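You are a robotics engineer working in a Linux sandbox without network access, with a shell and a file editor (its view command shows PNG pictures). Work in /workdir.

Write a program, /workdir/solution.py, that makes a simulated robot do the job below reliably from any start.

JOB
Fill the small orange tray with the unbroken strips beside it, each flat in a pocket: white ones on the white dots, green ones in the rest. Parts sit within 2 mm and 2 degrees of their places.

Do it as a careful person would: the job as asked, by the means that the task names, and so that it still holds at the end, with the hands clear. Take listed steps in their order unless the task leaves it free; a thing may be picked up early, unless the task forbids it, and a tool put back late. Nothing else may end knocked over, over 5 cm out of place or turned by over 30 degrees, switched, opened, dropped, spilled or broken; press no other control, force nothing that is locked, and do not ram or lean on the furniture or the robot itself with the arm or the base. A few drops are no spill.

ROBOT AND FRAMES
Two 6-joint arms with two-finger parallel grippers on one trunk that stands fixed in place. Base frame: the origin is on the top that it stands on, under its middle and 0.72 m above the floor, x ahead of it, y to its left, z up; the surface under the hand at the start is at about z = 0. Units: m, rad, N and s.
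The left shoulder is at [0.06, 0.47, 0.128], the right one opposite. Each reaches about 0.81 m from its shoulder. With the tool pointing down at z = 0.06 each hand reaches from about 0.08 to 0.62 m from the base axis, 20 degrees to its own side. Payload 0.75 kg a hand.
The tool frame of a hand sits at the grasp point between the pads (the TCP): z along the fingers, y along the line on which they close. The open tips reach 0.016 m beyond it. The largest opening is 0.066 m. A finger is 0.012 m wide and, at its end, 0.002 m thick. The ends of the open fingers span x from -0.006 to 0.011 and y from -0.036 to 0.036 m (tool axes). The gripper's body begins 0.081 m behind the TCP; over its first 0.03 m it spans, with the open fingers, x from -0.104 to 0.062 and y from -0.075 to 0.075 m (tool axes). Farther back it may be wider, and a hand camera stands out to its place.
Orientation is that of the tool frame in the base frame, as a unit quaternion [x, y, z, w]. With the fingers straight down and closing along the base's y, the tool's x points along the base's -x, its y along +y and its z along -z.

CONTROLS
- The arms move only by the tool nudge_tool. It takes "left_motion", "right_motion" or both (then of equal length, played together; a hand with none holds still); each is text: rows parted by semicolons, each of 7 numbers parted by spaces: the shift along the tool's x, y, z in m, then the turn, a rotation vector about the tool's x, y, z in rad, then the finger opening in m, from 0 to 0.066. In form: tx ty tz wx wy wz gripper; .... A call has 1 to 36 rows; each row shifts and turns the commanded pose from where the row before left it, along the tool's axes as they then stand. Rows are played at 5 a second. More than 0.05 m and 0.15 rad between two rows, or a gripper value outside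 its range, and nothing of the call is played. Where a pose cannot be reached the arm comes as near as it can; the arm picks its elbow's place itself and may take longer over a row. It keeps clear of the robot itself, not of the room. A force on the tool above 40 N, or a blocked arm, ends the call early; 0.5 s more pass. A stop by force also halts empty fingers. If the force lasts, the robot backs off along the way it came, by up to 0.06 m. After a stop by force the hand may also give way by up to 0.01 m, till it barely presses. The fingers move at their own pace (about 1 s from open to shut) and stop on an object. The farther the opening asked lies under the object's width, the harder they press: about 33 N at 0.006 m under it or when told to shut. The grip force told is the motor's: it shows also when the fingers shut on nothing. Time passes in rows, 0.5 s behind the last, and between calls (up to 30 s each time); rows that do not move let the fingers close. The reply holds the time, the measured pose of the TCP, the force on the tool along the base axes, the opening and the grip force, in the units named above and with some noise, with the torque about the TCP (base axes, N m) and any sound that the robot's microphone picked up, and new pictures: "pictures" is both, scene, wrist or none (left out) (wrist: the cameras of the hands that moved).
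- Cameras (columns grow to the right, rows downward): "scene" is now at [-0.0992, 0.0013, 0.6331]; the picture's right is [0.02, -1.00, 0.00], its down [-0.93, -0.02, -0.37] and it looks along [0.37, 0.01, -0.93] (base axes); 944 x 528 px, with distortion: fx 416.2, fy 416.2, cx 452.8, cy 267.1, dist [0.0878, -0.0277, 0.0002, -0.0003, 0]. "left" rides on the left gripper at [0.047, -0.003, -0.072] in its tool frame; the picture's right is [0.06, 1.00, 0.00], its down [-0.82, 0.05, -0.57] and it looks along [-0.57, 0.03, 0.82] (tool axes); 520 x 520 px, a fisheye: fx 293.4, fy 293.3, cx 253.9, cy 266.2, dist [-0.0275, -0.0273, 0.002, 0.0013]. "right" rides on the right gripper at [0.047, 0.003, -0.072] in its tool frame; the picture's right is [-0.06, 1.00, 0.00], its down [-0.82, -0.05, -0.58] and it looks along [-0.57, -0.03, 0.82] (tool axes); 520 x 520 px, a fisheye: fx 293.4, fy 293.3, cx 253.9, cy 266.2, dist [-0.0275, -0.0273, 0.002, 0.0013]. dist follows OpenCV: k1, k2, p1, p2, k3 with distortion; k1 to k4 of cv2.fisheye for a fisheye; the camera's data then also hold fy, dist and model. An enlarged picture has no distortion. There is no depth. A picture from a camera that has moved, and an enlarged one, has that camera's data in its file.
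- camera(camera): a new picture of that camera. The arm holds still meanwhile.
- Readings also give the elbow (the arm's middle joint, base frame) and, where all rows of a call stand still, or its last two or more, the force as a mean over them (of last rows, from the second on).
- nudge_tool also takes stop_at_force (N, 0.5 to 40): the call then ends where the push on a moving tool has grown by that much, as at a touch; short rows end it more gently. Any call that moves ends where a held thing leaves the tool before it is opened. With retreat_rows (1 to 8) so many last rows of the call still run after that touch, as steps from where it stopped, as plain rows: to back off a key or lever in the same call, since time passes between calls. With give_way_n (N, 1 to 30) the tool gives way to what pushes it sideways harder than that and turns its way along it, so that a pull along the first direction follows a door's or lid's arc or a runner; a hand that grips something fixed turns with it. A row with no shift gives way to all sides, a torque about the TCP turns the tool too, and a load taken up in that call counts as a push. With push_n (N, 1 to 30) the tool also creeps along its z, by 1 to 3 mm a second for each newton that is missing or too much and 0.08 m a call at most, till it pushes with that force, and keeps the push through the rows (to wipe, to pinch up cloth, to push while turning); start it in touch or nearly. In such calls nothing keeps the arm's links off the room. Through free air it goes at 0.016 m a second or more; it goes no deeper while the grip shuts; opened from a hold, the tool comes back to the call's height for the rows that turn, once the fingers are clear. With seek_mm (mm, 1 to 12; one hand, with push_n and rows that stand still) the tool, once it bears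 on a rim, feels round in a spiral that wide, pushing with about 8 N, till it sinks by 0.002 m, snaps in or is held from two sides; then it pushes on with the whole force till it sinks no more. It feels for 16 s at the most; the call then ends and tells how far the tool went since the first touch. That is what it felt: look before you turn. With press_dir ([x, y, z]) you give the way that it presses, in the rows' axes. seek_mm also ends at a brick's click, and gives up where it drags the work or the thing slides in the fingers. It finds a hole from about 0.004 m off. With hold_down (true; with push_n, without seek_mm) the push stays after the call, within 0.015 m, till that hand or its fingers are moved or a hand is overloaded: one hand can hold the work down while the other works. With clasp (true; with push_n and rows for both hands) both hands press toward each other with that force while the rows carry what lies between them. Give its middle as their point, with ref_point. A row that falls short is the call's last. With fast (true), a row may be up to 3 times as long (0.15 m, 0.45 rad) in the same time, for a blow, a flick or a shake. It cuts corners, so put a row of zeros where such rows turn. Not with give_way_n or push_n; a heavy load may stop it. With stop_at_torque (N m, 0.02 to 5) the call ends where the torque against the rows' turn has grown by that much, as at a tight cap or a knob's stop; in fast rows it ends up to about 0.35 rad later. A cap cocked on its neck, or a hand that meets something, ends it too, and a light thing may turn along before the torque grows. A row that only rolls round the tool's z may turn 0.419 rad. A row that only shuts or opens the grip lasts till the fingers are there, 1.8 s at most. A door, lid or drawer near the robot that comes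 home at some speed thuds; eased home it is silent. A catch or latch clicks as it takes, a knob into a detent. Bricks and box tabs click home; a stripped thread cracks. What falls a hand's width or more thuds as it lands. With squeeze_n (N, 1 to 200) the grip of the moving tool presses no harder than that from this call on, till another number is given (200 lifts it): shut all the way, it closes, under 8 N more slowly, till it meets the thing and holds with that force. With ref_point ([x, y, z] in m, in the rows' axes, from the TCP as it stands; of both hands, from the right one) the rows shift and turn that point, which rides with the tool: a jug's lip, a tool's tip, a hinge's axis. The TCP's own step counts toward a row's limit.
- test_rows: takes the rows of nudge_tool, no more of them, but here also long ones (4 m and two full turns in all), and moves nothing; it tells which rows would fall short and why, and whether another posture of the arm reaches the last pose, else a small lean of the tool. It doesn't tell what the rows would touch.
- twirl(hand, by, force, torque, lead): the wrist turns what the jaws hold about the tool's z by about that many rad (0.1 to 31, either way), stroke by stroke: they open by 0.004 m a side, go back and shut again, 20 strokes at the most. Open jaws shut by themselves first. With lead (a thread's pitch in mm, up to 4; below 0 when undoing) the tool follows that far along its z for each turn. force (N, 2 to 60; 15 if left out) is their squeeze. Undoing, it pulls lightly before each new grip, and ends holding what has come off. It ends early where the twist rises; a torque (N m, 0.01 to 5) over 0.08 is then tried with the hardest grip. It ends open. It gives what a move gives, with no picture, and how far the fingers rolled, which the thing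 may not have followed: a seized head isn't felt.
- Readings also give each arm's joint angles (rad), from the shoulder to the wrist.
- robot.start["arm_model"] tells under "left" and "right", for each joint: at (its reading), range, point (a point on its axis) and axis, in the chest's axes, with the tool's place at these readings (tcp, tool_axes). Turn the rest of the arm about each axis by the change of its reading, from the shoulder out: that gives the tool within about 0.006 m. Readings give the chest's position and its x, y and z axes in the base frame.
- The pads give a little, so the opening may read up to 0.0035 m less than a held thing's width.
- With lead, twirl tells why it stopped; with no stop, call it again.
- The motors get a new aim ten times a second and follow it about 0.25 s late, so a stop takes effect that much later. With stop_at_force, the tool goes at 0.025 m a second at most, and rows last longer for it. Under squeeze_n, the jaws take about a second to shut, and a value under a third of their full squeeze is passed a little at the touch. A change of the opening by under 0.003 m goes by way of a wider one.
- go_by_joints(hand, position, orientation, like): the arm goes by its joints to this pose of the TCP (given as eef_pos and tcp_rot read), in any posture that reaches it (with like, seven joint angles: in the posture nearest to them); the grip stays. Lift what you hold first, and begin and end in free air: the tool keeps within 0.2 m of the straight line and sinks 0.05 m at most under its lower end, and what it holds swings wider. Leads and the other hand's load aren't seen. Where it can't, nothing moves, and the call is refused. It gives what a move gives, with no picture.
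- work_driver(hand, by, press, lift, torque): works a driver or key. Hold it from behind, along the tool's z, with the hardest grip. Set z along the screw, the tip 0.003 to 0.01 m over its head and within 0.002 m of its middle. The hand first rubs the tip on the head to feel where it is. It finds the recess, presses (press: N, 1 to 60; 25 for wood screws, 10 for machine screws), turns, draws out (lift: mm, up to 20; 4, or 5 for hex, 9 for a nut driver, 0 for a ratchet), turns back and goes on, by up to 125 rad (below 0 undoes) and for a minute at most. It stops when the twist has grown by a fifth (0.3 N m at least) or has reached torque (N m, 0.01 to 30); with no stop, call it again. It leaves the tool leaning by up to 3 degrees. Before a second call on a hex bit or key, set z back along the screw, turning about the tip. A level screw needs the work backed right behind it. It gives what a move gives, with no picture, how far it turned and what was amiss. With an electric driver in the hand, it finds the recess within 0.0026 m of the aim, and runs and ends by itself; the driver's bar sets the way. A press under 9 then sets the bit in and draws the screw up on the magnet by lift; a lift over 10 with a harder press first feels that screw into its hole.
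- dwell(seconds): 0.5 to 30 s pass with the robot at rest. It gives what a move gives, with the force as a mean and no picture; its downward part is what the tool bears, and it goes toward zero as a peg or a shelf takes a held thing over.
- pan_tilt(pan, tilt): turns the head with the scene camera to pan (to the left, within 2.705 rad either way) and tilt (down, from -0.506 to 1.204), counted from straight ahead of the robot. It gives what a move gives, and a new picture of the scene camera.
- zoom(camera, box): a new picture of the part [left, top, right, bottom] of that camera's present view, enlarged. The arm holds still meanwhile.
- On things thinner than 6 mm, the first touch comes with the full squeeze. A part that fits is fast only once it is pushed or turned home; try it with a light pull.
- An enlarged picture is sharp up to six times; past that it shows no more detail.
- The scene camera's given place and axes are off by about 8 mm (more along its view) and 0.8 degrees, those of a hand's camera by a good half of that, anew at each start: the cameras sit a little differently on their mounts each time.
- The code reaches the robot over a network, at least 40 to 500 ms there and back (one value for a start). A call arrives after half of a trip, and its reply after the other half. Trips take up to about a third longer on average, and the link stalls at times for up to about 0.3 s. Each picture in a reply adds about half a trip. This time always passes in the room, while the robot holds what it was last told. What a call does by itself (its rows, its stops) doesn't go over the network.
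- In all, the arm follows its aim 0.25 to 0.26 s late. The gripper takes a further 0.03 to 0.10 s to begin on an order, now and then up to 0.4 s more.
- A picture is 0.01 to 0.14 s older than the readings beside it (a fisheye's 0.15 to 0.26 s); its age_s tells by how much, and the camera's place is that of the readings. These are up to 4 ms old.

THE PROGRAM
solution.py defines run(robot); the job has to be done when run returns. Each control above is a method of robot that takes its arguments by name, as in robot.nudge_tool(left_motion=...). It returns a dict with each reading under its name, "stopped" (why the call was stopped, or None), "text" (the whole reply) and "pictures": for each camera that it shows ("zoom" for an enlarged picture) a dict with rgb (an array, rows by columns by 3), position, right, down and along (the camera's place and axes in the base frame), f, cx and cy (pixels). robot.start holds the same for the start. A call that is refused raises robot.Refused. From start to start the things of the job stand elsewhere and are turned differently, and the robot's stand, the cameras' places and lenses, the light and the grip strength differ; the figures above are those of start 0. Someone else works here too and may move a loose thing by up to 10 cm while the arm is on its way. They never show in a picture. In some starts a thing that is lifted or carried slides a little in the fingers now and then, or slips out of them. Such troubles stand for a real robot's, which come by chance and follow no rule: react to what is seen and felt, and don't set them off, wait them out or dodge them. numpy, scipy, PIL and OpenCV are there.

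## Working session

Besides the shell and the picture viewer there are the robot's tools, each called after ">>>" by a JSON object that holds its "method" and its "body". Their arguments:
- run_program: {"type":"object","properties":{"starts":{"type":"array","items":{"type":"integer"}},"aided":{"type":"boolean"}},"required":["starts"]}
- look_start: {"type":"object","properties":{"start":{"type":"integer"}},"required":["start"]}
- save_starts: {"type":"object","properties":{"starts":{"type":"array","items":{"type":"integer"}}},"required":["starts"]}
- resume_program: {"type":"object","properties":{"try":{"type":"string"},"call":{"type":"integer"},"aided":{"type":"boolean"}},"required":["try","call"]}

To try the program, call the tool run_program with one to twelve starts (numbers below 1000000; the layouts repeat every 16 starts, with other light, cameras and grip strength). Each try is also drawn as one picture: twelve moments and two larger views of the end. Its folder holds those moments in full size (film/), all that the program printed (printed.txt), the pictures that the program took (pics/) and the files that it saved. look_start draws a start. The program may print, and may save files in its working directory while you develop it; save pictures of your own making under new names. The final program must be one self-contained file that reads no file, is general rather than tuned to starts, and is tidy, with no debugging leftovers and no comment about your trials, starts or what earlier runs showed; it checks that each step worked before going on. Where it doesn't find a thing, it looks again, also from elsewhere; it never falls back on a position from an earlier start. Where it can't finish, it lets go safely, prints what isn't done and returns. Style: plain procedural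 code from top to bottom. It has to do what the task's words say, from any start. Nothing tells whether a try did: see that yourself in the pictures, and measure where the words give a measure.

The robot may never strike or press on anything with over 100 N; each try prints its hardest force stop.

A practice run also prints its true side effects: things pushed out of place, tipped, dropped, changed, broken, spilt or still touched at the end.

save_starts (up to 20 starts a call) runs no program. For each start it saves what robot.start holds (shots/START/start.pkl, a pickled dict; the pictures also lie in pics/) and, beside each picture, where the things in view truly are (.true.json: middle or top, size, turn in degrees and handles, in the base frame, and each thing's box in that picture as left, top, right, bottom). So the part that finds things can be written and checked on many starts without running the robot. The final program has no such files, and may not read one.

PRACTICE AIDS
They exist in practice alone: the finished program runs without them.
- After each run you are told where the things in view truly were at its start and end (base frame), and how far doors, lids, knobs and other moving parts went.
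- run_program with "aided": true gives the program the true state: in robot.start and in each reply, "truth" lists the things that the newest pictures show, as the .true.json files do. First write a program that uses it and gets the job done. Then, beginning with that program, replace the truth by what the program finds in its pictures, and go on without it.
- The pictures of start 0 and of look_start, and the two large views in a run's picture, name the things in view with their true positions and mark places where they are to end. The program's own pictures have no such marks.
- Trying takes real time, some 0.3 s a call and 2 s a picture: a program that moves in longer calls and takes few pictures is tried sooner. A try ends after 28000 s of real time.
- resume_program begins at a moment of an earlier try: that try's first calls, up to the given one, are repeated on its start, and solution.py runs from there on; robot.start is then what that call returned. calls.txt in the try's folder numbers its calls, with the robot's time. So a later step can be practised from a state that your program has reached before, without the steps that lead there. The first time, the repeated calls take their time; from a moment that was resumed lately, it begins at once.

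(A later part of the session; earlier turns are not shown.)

>>> {"method": "run_program", "body": {"starts": [12,5,8], "aided": true}}

```text
start 12: the program ran to its end; ended at 191 s after 173 calls; force stops 0; side effects: none; picture: runs/008_start12/film.png
truly, at the start (base frame, m): marble strip middle [0.109, 0.205, 0.004], turned -88.0 degrees; marble strip middle [0.253, 0.189, 0.004], turned -112.0 degrees; marble strip middle [0.353, -0.051, 0.004], turned 6.0 degrees; marble strip middle [0.216, -0.158, 0.004], turned 11.0 degrees; marble strip middle [0.127, -0.253, 0.004], turned 6.0 degrees; marble strip middle [0.213, -0.301, 0.004], turned -6.0 degrees; marble strip middle [0.036, -0.141, 0.004], turned -2.0 degrees; marble strip middle [0.142, 0.173, 0.004], turned -90.0 degrees; marble strip middle [0.092, 0.347, 0.004], turned -84.0 degrees; marble strip middle [0.062, 0.187, 0.004], turned -87.0 degrees; marble strip middle [0.18, 0.184, 0.004], turned -85.0 degrees; marble strip middle [0.193, -0.21, 0.004], turned 0.0 degrees; marble strip middle [0.01, -0.254, 0.004], turned 3.0 degrees; marble strip middle [0.093, -0.184, 0.004], turned -5.0 degrees; marble strip middle [0.199, 0.274, 0.004], turned -108.0 degrees; laid stone strip middle [0.435, 0.232, 0.008], turned 48.0 degrees
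truly, at the end (base frame, m): marble strip middle [0.109, 0.205, 0.004], turned -88.0 degrees; marble strip middle [0.187, -0.049, 0.012], turned -44.0 degrees; marble strip middle [0.353, -0.051, 0.004], turned 6.0 degrees; marble strip middle [0.216, -0.158, 0.004], turned 11.0 degrees; marble strip middle [0.161, 0.057, 0.011], turned -43.0 degrees; marble strip middle [0.213, -0.301, 0.004], turned -6.0 degrees; marble strip middle [0.036, -0.141, 0.004], turned -2.0 degrees; marble strip middle [0.142, 0.173, 0.004], turned -90.0 degrees; marble strip middle [0.092, 0.347, 0.004], turned -84.0 degrees; marble strip middle [0.062, 0.187, 0.004], turned -87.0 degrees; marble strip middle [0.162, -0.05, 0.013], turned -44.0 degrees; marble strip middle [0.183, 0.058, 0.01], turned -44.0 degrees; marble strip middle [0.01, -0.254, 0.004], turned 3.0 degrees; marble strip middle [0.093, -0.184, 0.004], turned -5.0 degrees; marble strip middle [0.199, 0.274, 0.004], turned -108.0 degrees; laid stone strip middle [0.424, 0.442, 0.008], turned 48.0 degrees

start 5: the program ran to its end; ended at 200 s after 173 calls; force stops 0; side effects: none; picture: runs/008_start5/film.png
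truly, at the start (base frame, m): marble strip middle [0.138, 0.184, 0.004], turned -108.0 degrees; marble strip middle [0.301, 0.178, 0.004], turned -70.0 degrees; marble strip middle [0.334, -0.077, 0.004], turned -18.0 degrees; marble strip middle [0.243, -0.173, 0.004], turned 7.0 degrees; marble strip middle [0.219, -0.296, 0.004], turned -13.0 degrees; marble strip middle [0.235, -0.222, 0.004], turned 2.0 degrees; marble strip middle [0.031, -0.141, 0.004], turned 14.0 degrees; marble strip middle [0.077, 0.17, 0.004], turned -91.0 degrees; marble strip middle [0.193, 0.206, 0.004], turned -115.0 degrees; marble strip middle [0.013, 0.116, 0.004], turned -83.0 degrees; marble strip middle [0.124, 0.304, 0.004], turned -73.0 degrees; marble strip middle [0.128, -0.25, 0.004], turned 4.0 degrees; marble strip middle [0.093, -0.304, 0.004], turned -27.0 degrees; marble strip middle [0.006, -0.187, 0.004], turned -2.0 degrees; marble strip middle [0.308, 0.29, 0.004], turned -86.0 degrees; small pattern tray middle [0.165, 0.005, 0.004], turned -89.0 degrees
truly, at the end (base frame, m): marble strip middle [0.141, 0.183, 0.004], turned -109.0 degrees; marble strip middle [0.301, 0.178, 0.004], turned -70.0 degrees; marble strip middle [0.334, -0.077, 0.004], turned -18.0 degrees; marble strip middle [0.179, 0.051, 0.01], turned -45.0 degrees; marble strip middle [0.219, -0.296, 0.004], turned -13.0 degrees; marble strip middle [0.156, 0.051, 0.01], turned -45.0 degrees; marble strip middle [0.031, -0.141, 0.004], turned 14.0 degrees; marble strip middle [0.077, 0.17, 0.004], turned -91.0 degrees; marble strip middle [0.18, -0.055, 0.01], turned -45.0 degrees; marble strip middle [0.013, 0.116, 0.004], turned -83.0 degrees; marble strip middle [0.124, 0.304, 0.004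], turned -73.0 degrees; marble strip middle [0.128, -0.25, 0.004], turned 4.0 degrees; marble strip middle [0.093, -0.304, 0.004], turned -27.0 degrees; marble strip middle [0.006, -0.187, 0.004], turned -2.0 degrees; marble strip middle [0.308, 0.29, 0.004], turned -86.0 degrees; laid stone strip middle [0.424, 0.442, 0.008], turned 48.0 degrees

start 8: the program ran to its end; ended at 185 s after 161 calls; force stops 0; side effects: none; picture: runs/008_start8/film.png
truly, at the start (base frame, m): marble strip middle [0.122, 0.177, 0.004], turned -89.0 degrees; marble strip middle [0.227, 0.166, 0.004], turned -85.0 degrees; marble strip middle [0.263, -0.132, 0.004], turned 14.0 degrees; marble strip middle [0.247, -0.183, 0.004], turned -7.0 degrees; marble strip middle [0.135, -0.294, 0.004], turned -7.0 degrees; marble strip middle [0.238, -0.234, 0.004], turned -4.0 degrees; marble strip middle [0.007, -0.119, 0.004], turned -33.0 degrees; marble strip middle [0.165, 0.198, 0.004], turned -85.0 degrees; marble strip middle [-0.023, 0.3, 0.004], turned -90.0 degrees; marble strip middle [0.086, 0.278, 0.004], turned -80.0 degrees; marble strip middle [0.127, 0.269, 0.004], turned -90.0 degrees; marble strip middle [0.111, -0.194, 0.004], turned 5.0 degrees; marble strip middle [0.093, -0.247, 0.004], turned 10.0 degrees; marble strip middle [0.023, -0.184, 0.004], turned -16.0 degrees; marble strip middle [0.082, 0.188, 0.004], turned -104.0 degrees; laid stone strip middle [0.435, 0.232, 0.008], turned 48.0 degrees
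truly, at the end (base frame, m): marble strip middle [0.122, 0.177, 0.004], turned -89.0 degrees; marble strip middle [0.186, -0.047, 0.01], turned -44.0 degrees; marble strip middle [0.263, -0.132, 0.004], turned 14.0 degrees; marble strip middle [0.184, 0.059, 0.01], turned -44.0 degrees; marble strip middle [0.135, -0.294, 0.004], turned -7.0 degrees; marble strip middle [0.16, 0.057, 0.01], turned -44.0 degrees; marble strip middle [0.007, -0.119, 0.004], turned -33.0 degrees; marble strip middle [0.163, -0.049, 0.011], turned -44.0 degrees; marble strip middle [-0.023, 0.3, 0.004], turned -90.0 degrees; marble strip middle [0.086, 0.278, 0.004], turned -80.0 degrees; marble strip middle [0.127, 0.269, 0.004], turned -90.0 degrees; marble strip middle [0.111, -0.194, 0.004], turned 5.0 degrees; marble strip middle [0.093, -0.247, 0.004], turned 10.0 degrees; marble strip middle [0.023, -0.184, 0.004], turned -16.0 degrees; marble strip middle [0.082, 0.188, 0.004], turned -104.0 degrees; laid stone strip middle [0.424, 0.442, 0.008], turned 48.0 degrees
```

```bash
cd /workdir && wc -l dev/*.py && cat dev/p1_base.py dev/p0_dev.py
```

```text
   17 dev/a1.py
   32 dev/a2.py
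   22 dev/a3.py
   49 dev/fing.py
    9 dev/fing2.py
   48 dev/fing3.py
   30 dev/kin.py
   26 dev/overview.py
   19 dev/p0_dev.py
  178 dev/p1_base.py
  125 dev/p2_see.py
  151 dev/p3_move.py
   14 dev/t_scene.py
   94 dev/traygeo.py
   28 dev/vis.py
  108 dev/x1.py
  950 total
import numpy as np
import cv2
from numpy.linalg import inv, norm
from scipy.ndimage import gaussian_filter1d
from scipy.spatial.transform import Rotation

# The parts, in metres. The tray's frame lies on the table under its middle.
LENGTH, WIDTH, HEIGHT = 0.072, 0.014, 0.008
CELL_LENGTH, CELL_WIDTH = 0.07482, 0.0169
RIB_WIDTH, RIM_WIDTH, RIM_HALF = 0.0014, 0.0031, 0.1026
FLOOR_Z, RIB_Z = 0.0057, 0.0085


# ---------------------------------------------------------------- poses and cameras

def pose(rotation, position):
    T = np.eye(4)
    T[:3, :3], T[:3, 3] = rotation, position
    return T


def moved(x=0.0, y=0.0, z=0.0, rx=0.0, ry=0.0, rz=0.0):
    return pose(Rotation.from_rotvec([rx, ry, rz]).as_matrix(), [x, y, z])


def six(T):
    """Position and rotation vector of a pose: the inverse of moved()."""
    return np.r_[T[:3, 3], Rotation.from_matrix(T[:3, :3]).as_rotvec()]


def apply(T, points):
    return points @ T[:3, :3].T + T[:3, 3]


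def yaw_of(T):
    return np.arctan2(T[1, 0], T[0, 0])


def told_pose(pic):
    axes = np.array([pic["right"], pic["down"], pic["along"]]).T
    return pose(Rotation.from_matrix(axes).as_matrix(), pic["position"])


def project(pic, T, points):
    """Pixels of points given in a frame whose pose in the camera is T."""
    x, y, z = np.moveaxis(apply(T, points), -1, 0)
    k = pic.get("dist", np.zeros(5))
    if pic.get("model") == "fisheye":
        r = np.hypot(x, y) + 1e-12
        angle = np.minimum(np.arctan2(r, z), 1.5)
        a2 = angle * angle
        scale = angle * (1 + a2 * (k[0] + a2 * (k[1] + a2 * (k[2] + a2 * k[3])))) / r
    else:
        r2 = (x * x + y * y) / (z * z)
        scale = (1 + r2 * (k[0] + r2 * (k[1] + r2 * k[4]))) / z
    return np.stack([pic["f"] * x * scale + pic["cx"], pic.get("fy", pic["f"]) * y * scale + pic["cy"]], -1)


def colours_at(pic, pixels):
    """Colours at a two-dimensional array of pixels; black outside the picture."""
    return cv2.remap(pic["rgb"].astype(np.float32), pixels.astype(np.float32), None, cv2.INTER_LINEAR)


def plan_view(pic, T, half_x, half_y, step):
    """The plane z = 0 of frame T as seen from above: columns along x, rows along y."""
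    nx, ny = round(half_x / step), round(half_y / step)
    x, y = np.meshgrid(np.arange(-nx, nx + 1) * step, np.arange(-ny, ny + 1) * step)
    return colours_at(pic, project(pic, T, np.stack([x, y, 0 * x], -1)))


def edge_normals(pic, T, points, along):
    """Pixels of edge points and the edges' unit normals in the picture."""
    pixels = project(pic, T, points)
    t = project(pic, T, points + 1e-4 * along) - pixels
    return pixels, np.stack([-t[:, 1], t[:, 0]], 1) / (norm(t, axis=1)[:, None] + 1e-12)


def fit_pose(pic, T, points, along, seen, prior, spread, scale):
    """Robustly moves T so that the edges run through the seen pixels. Gives the pose and the misses."""
    for _ in range(8):
        pixels, normals = edge_normals(pic, T, points, along)
        miss = ((seen - pixels) * normals).sum(1)
        J = np.stack([((project(pic, T @ moved(*d), points) - pixels) * normals).sum(1) / 1e-5
                      for d in 1e-5 * np.eye(6)], 1)
        weight = 1 / (scale ** 2 + miss ** 2)
        pull = 1 / np.square(spread)
        step = np.linalg.solve((J.T * weight) @ J + np.diag(pull), (J.T * weight) @ miss + pull * six(inv(T) @ prior))
        T = T @ moved(*step)
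    return T, np.abs(miss)


# ---------------------------------------------------------------- the tray

def pocket_poses():
    """The herringbone of three columns of five: each pocket's middle at the height of the ribs' tops."""
    a, b = CELL_LENGTH, CELL_WIDTH
    columns = [(-b - a / 2, -b / 2, 0.0), (-b / 2, -a / 2, np.pi / 2), (a / 2 - b, -a - b / 2, 0.0)]
    cells = [moved(rz=-np.pi / 4) @ moved(u - k * b, v - k * b, rz=turn) for u, v, turn in columns for k in range(5)]
    middle = np.mean([cell[:2, 3] for cell in cells], 0)
    return [moved(*-middle, RIB_Z) @ cell for cell in cells]


def ridge_points():
    """Points on the middle lines of the ribs and the rim, with their directions and widths."""
    rows = {}
    for cell in POCKETS:
        for side in (1, -1):
            spots = [((x, side * CELL_WIDTH / 2, 0), 0) for x in np.linspace(-0.45, 0.45, 14) * CELL_LENGTH]
            spots += [((side * CELL_LENGTH / 2, y, 0), 1) for y in np.linspace(-0.3, 0.3, 4) * CELL_WIDTH]
            for spot, axis in spots:
                point = apply(cell, np.array(spot))
                rows[tuple(np.round(point / 0.003))] = np.r_[point, cell[:3, axis], RIB_WIDTH]
    for turn in np.arange(4) * np.pi / 2:
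        side = moved(rz=turn)
        for y in np.linspace(-0.94, 0.94, 50) * RIM_HALF:
            rows[turn, y] = np.r_[apply(side, np.array([RIM_HALF, y, RIB_Z])), side[:3, 1], RIM_WIDTH]
    table = np.array(list(rows.values()))
    return table[:, :3], table[:, 3:6], table[:, 6]


POCKETS = pocket_poses()
RIDGE_POINTS, RIDGE_ALONG, RIDGE_WIDTH = ridge_points()


def find_ridges(pic, T, reach):
    """Looks across each rib for its light top. Gives the indices of those found and their pixels."""
    step = 1e-4
    offsets = np.arange(-reach - 0.0024, reach + 0.0024, step)
    across = np.cross(RIDGE_ALONG, [0, 0, 1.0])
    rgb = colours_at(pic, project(pic, T, RIDGE_POINTS[:, None] + offsets[:, None] * across[:, None]))
    slope = gaussian_filter1d(rgb[..., 1], 1.5, axis=1, order=1)
    rows = np.arange(len(rgb))[:, None]
    half = np.round(RIDGE_WIDTH / 2 / step).astype(int)[:, None]
    middles = np.arange(24, len(offsets) - 24)
    score = np.minimum(slope[rows, middles - half], -slope[rows, middles + half])
    score *= rgb[:, middles, 0] > 1.06 * rgb[:, middles, 1]
    best = middles[score.argmax(1)][:, None]
    good = score.max(1) > 1.5
    flanks = []
    for sign in (1, -1):
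        near = best - sign * half + np.arange(-5, 6)
        weight = np.maximum(sign * slope[rows, near], 0) ** 2 + 1e-9
        flanks.append((weight * offsets[near]).sum(1) / weight.sum(1))
        beside = rgb[rows, best - sign * (half + 7)][:, 0]
        good &= (beside[:, 0] > 1.2 * beside[:, 1]) | (RIDGE_WIDTH == RIM_WIDTH)
    good &= np.abs(flanks[1] - flanks[0] - RIDGE_WIDTH) < 0.0003
    found = RIDGE_POINTS + across * ((flanks[0] + flanks[1]) / 2)[:, None]
    return np.flatnonzero(good), project(pic, T, found[good])


def shift_onto_ridges(pic, T, reach, turns):
    """Slides and turns the tray in its plane to where its ribs cover the most light lines."""
    half = 0.12
    view = plan_view(pic, T @ moved(z=RIB_Z), half + reach, half + reach, 0.0005)
    lines = cv2.morphologyEx(view[..., 1], cv2.MORPH_TOPHAT, np.ones((9, 9)))
    lines = np.minimum(lines, 40) * (view[..., 0] > 1.08 * view[..., 1])
    lines = cv2.GaussianBlur(lines, (0, 0), 2)[::2, ::2]
    best = (-1.0, T)
    for turn in turns:
        spots = np.round((apply(moved(rz=turn), RIDGE_POINTS)[:, :2] + half) * 1000).astype(int)
        model = np.zeros((241, 241), np.float32)
        model[spots[:, 1], spots[:, 0]] = 1
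        _, score, _, at = cv2.minMaxLoc(cv2.matchTemplate(lines, model, cv2.TM_CCORR))
        if score > best[0]:
            best = (score, T @ moved(at[0] / 1000 - reach, at[1] / 1000 - reach, rz=turn))
    return best[1]


def fit_tray(pic, guess, reach):
    """The tray's pose in the camera, and how many rib points agree with it."""
    T = prior = shift_onto_ridges(pic, guess, reach, np.arange(-4, 5) * min(reach * 1.2, 0.03))
    for span, scale in ((0.004, 3.0), (0.003, 1.0), (0.0015, 0.5), (0.0006, 0.3)):
        index, seen = find_ridges(pic, T, span)
        if len(index) < 20:
            return guess, 0
        T, miss = fit_pose(pic, T, RIDGE_POINTS[index], RIDGE_ALONG[index], seen, prior,
                           [0.005, 0.005, 0.005, 0.05, 0.05, 0.05], scale)
    return T, int((miss < 0.5).sum())


import pickle as _pk, time as _tm
_OUT = open('out.txt', 'w', buffering=1)
_LOG = open('log.pkl', 'wb')
np.set_printoptions(precision=1, suppress=True, linewidth=200)
_N = [0, 0.0]
def log(*a): print(f'[{_N[0]} {_N[1]:.0f}s]', *a, file=_OUT)
def keep(tag, **kw): _pk.dump((tag, _N[0], kw), _LOG); _LOG.flush()
class Spy:
    def __init__(s, r): s.r = r; s.start = r.start; s.Refused = r.Refused
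    def __getattr__(s, name):
        def call(**kw):
            reply = getattr(s.r, name)(**kw)
            _N[0] += 1; _N[1] = reply.get('time_s', _N[1]); s.last = reply
            odd = [l for l in reply['text'].split('\n') if not l.startswith(('left_', 'right_', 'time_s', 'chest', 'head', 'taken', 'every row')) and 'joints allow' not in l and 'of its own' not in l]
            if odd or reply['stopped']: log('  REPLY', name, reply['stopped'], odd)
            return reply
        return call
```

```bash
cd /workdir && cat dev/p2_see.py dev/p3_move.py
```

```text
# ---------------------------------------------------------------- the fingers

def finger_corners(side, gap):
    """The outline of a finger's end in the tool frame: outer edge, tip, far edge."""
    corners = np.array([[0.01163, 0.01038, -0.004], [0.0075, 0.00185, 0.016], [0.0075, -0.00006, 0.016],
                        [-0.00225, -0.00014, 0.01582], [-0.00941, 0.00187, -0.004]])
    return (corners + [0, gap / 2, 0]) * [1, side, 1]


def fit_fingers(pic, guess, gap):
    """The tool's pose in its camera, from the dark fingers against the table, and the share of edge points that agree."""
    light = np.log(cv2.GaussianBlur(pic["rgb"].mean(2).astype(np.float32), (0, 0), 0.7) + 40)
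    points, along = [], []
    for side in (1, -1):
        corners = finger_corners(side, gap)
        for a, b in corners[[[0, 1], [2, 3], [3, 4]]]:
            points += list(np.linspace(a, b, 16)[3:-3])
            along += [side * (b - a) / norm(b - a)] * 10
    points, along = np.array(points), np.array(along)

    def light_at(pixels):
        return cv2.remap(light, pixels.astype(np.float32), None, cv2.INTER_LINEAR)

    seen, normals = edge_normals(pic, guess, points, along)
    shifts = np.mgrid[-60:61, -60:61].reshape(2, -1).T[:, None]
    for finger in (slice(0, 30), slice(30, 60)):
        spots = seen[finger] + shifts
        contrast = light_at(spots + 3 * normals[finger]) - light_at(spots - 3 * normals[finger])
        seen[finger] += shifts[np.minimum(contrast, 0.5).sum(1).argmax()]
    T = guess
    offsets = np.arange(-4, 4.1, 0.25)
    for scale in (2.0, 0.5, 0.3):
        T, miss = fit_pose(pic, T, points, along, seen, guess, [0.02, 0.02, 0.02, 0.01, 0.01, 0.01], scale)
        pixels, normals = edge_normals(pic, T, points, along)
        slope = np.gradient(np.exp(light_at(pixels[:, None] + offsets[:, None] * normals[:, None])), axis=1)
        seen = pixels + normals * peak_places(slope, offsets, 2.0)[:, None]
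    return T, np.mean(miss < 0.5)


def peak_places(slope, offsets, width):
    """Where each row of slopes peaks, to a fraction of a step."""
    near = np.abs(offsets - offsets[slope.argmax(1)][:, None]) < width
    weight = (np.maximum(slope - 0.5 * slope.max(1, keepdims=True), 0) + 1e-9) * near
    return (weight * offsets).sum(1) / weight.sum(1)


def finger_mask(pic, tool_in_camera, gap):
    """The pixels that the fingers hide, with a small margin."""
    mask = np.zeros(pic["rgb"].shape[:2], np.uint8)
    for side in (1, -1):
        c = finger_corners(side, gap)
        outline = np.vstack([np.linspace(3 * c[0] - 2 * c[1], c[1], 9), c[2], np.linspace(c[3], 3 * c[4] - 2 * c[3], 9)])
        cv2.fillPoly(mask, [np.round(project(pic, tool_in_camera, outline)).astype(np.int32)], 1)
    return cv2.dilate(mask, np.ones((5, 5)))


# ---------------------------------------------------------------- the strips

def strip_masks(view, step):
    """Where a plan view shows white and where green marble, judged against the grey of the table."""
    view = cv2.GaussianBlur(view, (0, 0), 0.7)
    low, high = view.min(2), view.max(2)
    grey = np.median(view[(low > 60) & (high < 1.3 * low)], axis=0)
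    red, green, blue = np.moveaxis(view / grey, -1, 0)
    size = int(0.06 / step) | 1
    table = cv2.medianBlur(np.clip(100 * green, 75, 125).astype(np.uint8), size) / 100
    return {"white": (green > 1.3 * table) & (blue > 0.85 * red) & (green > 0.95 * red) & (green < 1.14 * red),
            "green": (green > red + 0.12) & (green > blue) & (green > 0.4) & (red < 1.2)}


def find_strips(pic, T, half_x, half_y):
    """Pieces of marble whose tops lie in the plane z = 0 of frame T, with their poses in that frame."""
    step = 0.001
    view = plan_view(pic, T, half_x, half_y, step)
    dark = view.max(2) < 0.5 * np.median(view.max(2))
    pieces = []
    for colour, mask in strip_masks(view, step).items():
        mask = cv2.morphologyEx(mask.astype(np.uint8), cv2.MORPH_CLOSE, np.ones((3, 3)))
        mask = cv2.morphologyEx(mask, cv2.MORPH_OPEN, cv2.getStructuringElement(cv2.MORPH_ELLIPSE, (5, 5)))
        for outline in cv2.findContours(mask, cv2.RETR_EXTERNAL, cv2.CHAIN_APPROX_NONE)[0]:
            middle, (length, width), angle = cv2.minAreaRect(outline)
            if width > length:
                length, width, angle = width, length, angle - 90
            if length < 30 or width < 5:
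                continue
            place = moved(middle[0] * step - half_x, middle[1] * step - half_y, rz=np.radians(angle))
            beyond = np.round(middle + np.outer([-1, 1], place[:2, 0]) * (length / 2 + 8)).astype(int)
            beyond = np.clip(beyond, 0, np.array(dark.shape[::-1]) - 1)
            pieces.append({"colour": colour, "pose": place, "length": (length + 1) * step, "width": (width + 1) * step,
                           "hidden": dark[beyond[:, 1], beyond[:, 0]]})
    return pieces


def strip_outline():
    """Points round a strip's top face, with the edges' directions."""
    points, along = [], []
    for side in (1, -1):
        for x in np.linspace(-0.475, 0.475, 48) * LENGTH:
            points.append([x, side * WIDTH / 2, 0])
            along.append([-side, 0, 0])
        for y in np.linspace(-0.4, 0.4, 14) * WIDTH:
            points.append([side * LENGTH / 2, y, 0])
            along.append([0, side, 0])
    return np.array(points), np.array(along, float)


def fit_strip(pic, guess, colour, spread, reach=8):
    """The pose of a strip's top face in the camera, and the share of agreeing points on its sides and on each end."""
    points, along = strip_outline()
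    mix = np.array([-1.0, 1.0, 0.0] if colour == "green" else [0.0, 0.3, 0.7])
    T = guess
    for span, scale in ((reach, 3.0), (4, 1.0), (2.5, 0.4)):
        offsets = np.arange(-span, span + 0.1, 0.25)
        pixels, normals = edge_normals(pic, T, points, along)
        level = colours_at(pic, pixels[:, None] + offsets[:, None] * normals[:, None]) @ mix
        slope = -gaussian_filter1d(level, 2, axis=1, order=1)
        seen = pixels + normals * peak_places(slope, offsets, 1.6)[:, None]
        cells = np.clip(np.round(seen).astype(int), 0, len(pic["fingers"]) - 1)
        good = (slope.max(1) > 1) & (pic["fingers"][cells[:, 1], cells[:, 0]] == 0)
        T, miss = fit_pose(pic, T, points[good], along[good], seen[good], guess, spread, scale)
    good[good] = miss < 0.7
    pic["debug"] = (seen, good)
    return T, np.array([good[along[:, 1] == way].mean() for way in (0, 1, -1)])


# ---------------------------------------------------------------- moving an arm

DOWN = moved(ry=np.pi)                                      # a tool that points down, in a level frame
TIP = moved(0.0026, 0.0, 0.016)                             # the middle of the fingers' ends, in the tool frame
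FRICTION = np.array([7.0, 14.0, 11.0, 3.0, 5.5, 6.0]) / 1000   # how far each joint trails its command, rad


def new_arm(start, hand):
    model, used = start["arm_model"][hand], [0, 1, 3, 4, 5, 6]
    chest = np.array(start["chest position"])
    arm = {"hand": hand, "side": 1 if hand == "left" else -1, "at": np.array(model["at"])[used],
           "points": np.array(model["point"])[used] + chest, "axes": np.array(model["axis"])[used],
           "home": pose(Rotation.from_matrix(np.array(model["tool_axes"]).T).as_matrix(), model["tcp"] + chest),
           "offset": np.zeros(6), "opening": 0.066}
    arm["read"] = arm["command"] = arm["at"]
    return arm


def forward(arm, joints):
    """The tool's pose and Jacobian at these joint angles."""
    T, axes, points = np.eye(4), [], []
    turns = Rotation.from_rotvec(arm["axes"] * (joints - arm["at"])[:, None]).as_matrix()
    for axis, point, turn in zip(arm["axes"], arm["points"], turns):
        axes.append(T[:3, :3] @ axis)
        points.append(apply(T, point))
        T = T @ pose(turn, point - turn @ point)
    T = T @ arm["home"]
    return T, np.vstack([np.cross(axes, T[:3, 3] - points).T, np.transpose(axes)])


def inverse(arm, T, joints=None):
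    """Joint angles that put the tool at T, near the given ones or else with the elbow up."""
    if joints is None:
        way = T[:2, 3] - arm["points"][0, :2]
        bearing = np.arctan2(way[1], way[0])
        roll = (yaw_of(T @ DOWN) - bearing + np.pi) % (2 * np.pi) - np.pi
        joints = np.array([-arm["side"] * bearing, 0.1, 2.0, 0.0, 1.04, arm["side"] * roll])
    for _ in range(30):
        now, J = forward(arm, joints)
        miss = np.r_[T[:3, 3] - now[:3, 3], six(T @ inv(now))[3:]]
        step = np.linalg.solve(J.T @ J + 1e-7 * np.eye(6), J.T @ miss)
        joints = joints + step / max(1.0, np.abs(step).max() / 0.3)
        if np.abs(step).max() < 1e-6:
            break
    return joints


def sag(joints):
    """How far the arm's weight pulls each joint past its command."""
    upper, fore = np.sin(joints[1] + 0.197), np.sin(joints[1] + joints[2])
    return np.array([0.0, 0.019 * upper + 0.0105 * fore, 0.0105 * fore, 0.0, 0.0, 0.0])


def tool_pose(arm):
    """Where the tool is, by its readings and the measured offsets of its joints."""
    return forward(arm, arm["read"] + arm["offset"])[0]


def read_pose(arm, reply):
    return pose(Rotation.from_quat(reply[arm["hand"] + "_tcp_rot"]).as_matrix(), reply[arm["hand"] + "_eef_pos"])


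def note_reply(arm, reply):
    arm["read"] = inverse(arm, read_pose(arm, reply), np.delete(reply[arm["hand"] + "_joint angles"], 2))
    arm["gap"] = reply[arm["hand"] + "_finger_gap"]


def rows_through(arm, commands):
    """The rows that lead from the present command through these joint commands."""
    poses = [forward(arm, joints)[0] for joints in [arm["command"]] + list(commands)]
    rows = [np.r_[six(inv(a) @ b), arm["opening"]] for a, b in zip(poses, poses[1:])]
    return {arm["hand"] + "_motion": "; ".join(" ".join(f"{value:.7f}" for value in row) for row in rows)}


def play(robot, arm, commands, **options):
    """Plays joint commands, one a row. Gives False if the robot ended the move early or fell short."""
    for first in range(0, len(commands), 36):
        part = commands[first:first + 36]
        reply = robot.nudge_tool(**rows_through(arm, part), **options)
        note_reply(arm, reply)
        arm["command"] = part[-1]
        if reply["stopped"] or "out of reach" in reply["text"]:
            arm["command"] = arm["read"] - sag(arm["read"])
            arm["adrift"] = True
            return False
    return True


def jump(robot, arm, T):
    """Goes through free air to a pose, which also fixes the command that later rows start from."""
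    joints = inverse(arm, T)
    reply = robot.go_by_joints(hand=arm["hand"], position=T[:3, 3].tolist(), like=np.insert(joints, 2, 0).tolist(),
                               orientation=Rotation.from_matrix(T[:3, :3]).as_quat().tolist())
    note_reply(arm, reply)
    arm["command"], arm["adrift"] = joints, False


def straight_way(arm, begin, end, pace):
    """Joint angles, one set a row, that take the tool along a straight line between two postures."""
    a, b = forward(arm, begin)[0], forward(arm, end)[0]
    turn = arm["side"] * ((end[5] - end[0]) - (begin[5] - begin[0]))
    rest = six(inv(moved(rz=turn) @ a) @ b)[3:]
    count = int(np.ceil(max(norm(b[:3, 3] - a[:3, 3]) / pace, (abs(turn) + norm(rest)) / 0.12, 1)))
    way = [begin]
    for share in np.arange(1, count + 1) / count:
        T = moved(rz=share * turn) @ a @ moved(0, 0, 0, *(share * rest))
        T[:3, 3] = a[:3, 3] + share * (b[:3, 3] - a[:3, 3])
        way.append(inverse(arm, T, way[-1]))
    return way[1:]


def commands_along(arm, legs):
    """Commands for straight legs of (pose, step a row), each joint led by what friction holds it back."""
    way = [arm["read"] + arm["offset"]]
    for T, pace in legs:
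        way += straight_way(arm, way[-1], inverse(arm, T), pace)
    commands, lead = [], np.zeros(6)
    for before, joints in zip(way, way[1:]):
        lead = np.clip(lead + np.clip((joints - before) / 0.002, -1, 1), -1, 1)
        commands.append(joints - arm["offset"] - sag(joints) + lead * FRICTION)
    return commands + [commands[-1], commands[-1] - lead * FRICTION / 2]


def travel(robot, arm, *legs):
    return play(robot, arm, commands_along(arm, legs))


def set_opening(robot, arm, opening, **options):
    arm["opening"] = opening
    return play(robot, arm, [arm["command"]], **options)


def inch(robot, arm, goal, joints=(1, 3, 4, 5), tolerance=(0.0003, 0.0003, 0.0005, 0.004), tries=8):
    """Brings the fingertips to the goal's place and yaw by small steps of a few joints, while friction holds the rest."""
    joints = list(joints)
    lead = np.zeros(6)
    for attempt in range(tries + 1):
        now, J = forward(arm, arm["read"] + arm["offset"])
        miss = np.r_[(goal @ TIP - now @ TIP)[:3, 3], six(goal @ inv(now))[5]]
        log("   inch", miss * 1e3, (arm["command"] + sag(arm["read"]) - arm["read"]) * 1e3)
        if np.all(np.abs(miss) < tolerance) or attempt == tries:
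            return
        J[:3] += np.cross(J[3:].T, now[:3, :3] @ TIP[:3, 3]).T
        need = np.zeros(6)
        need[joints] = np.linalg.solve(J[[0, 1, 2, 5]][:, joints], miss)
        matters = np.abs(J[[0, 1, 2, 5]] * need / np.array(tolerance)[:, None]).max(0) > 0.7
        way = np.sign(need) * matters
        lead = np.where(way * lead > 0, lead + 0.25 * way, 0.75 * way)
        play(robot, arm, [arm["read"] - sag(arm["read"]) + need + lead * FRICTION] * 2)
```

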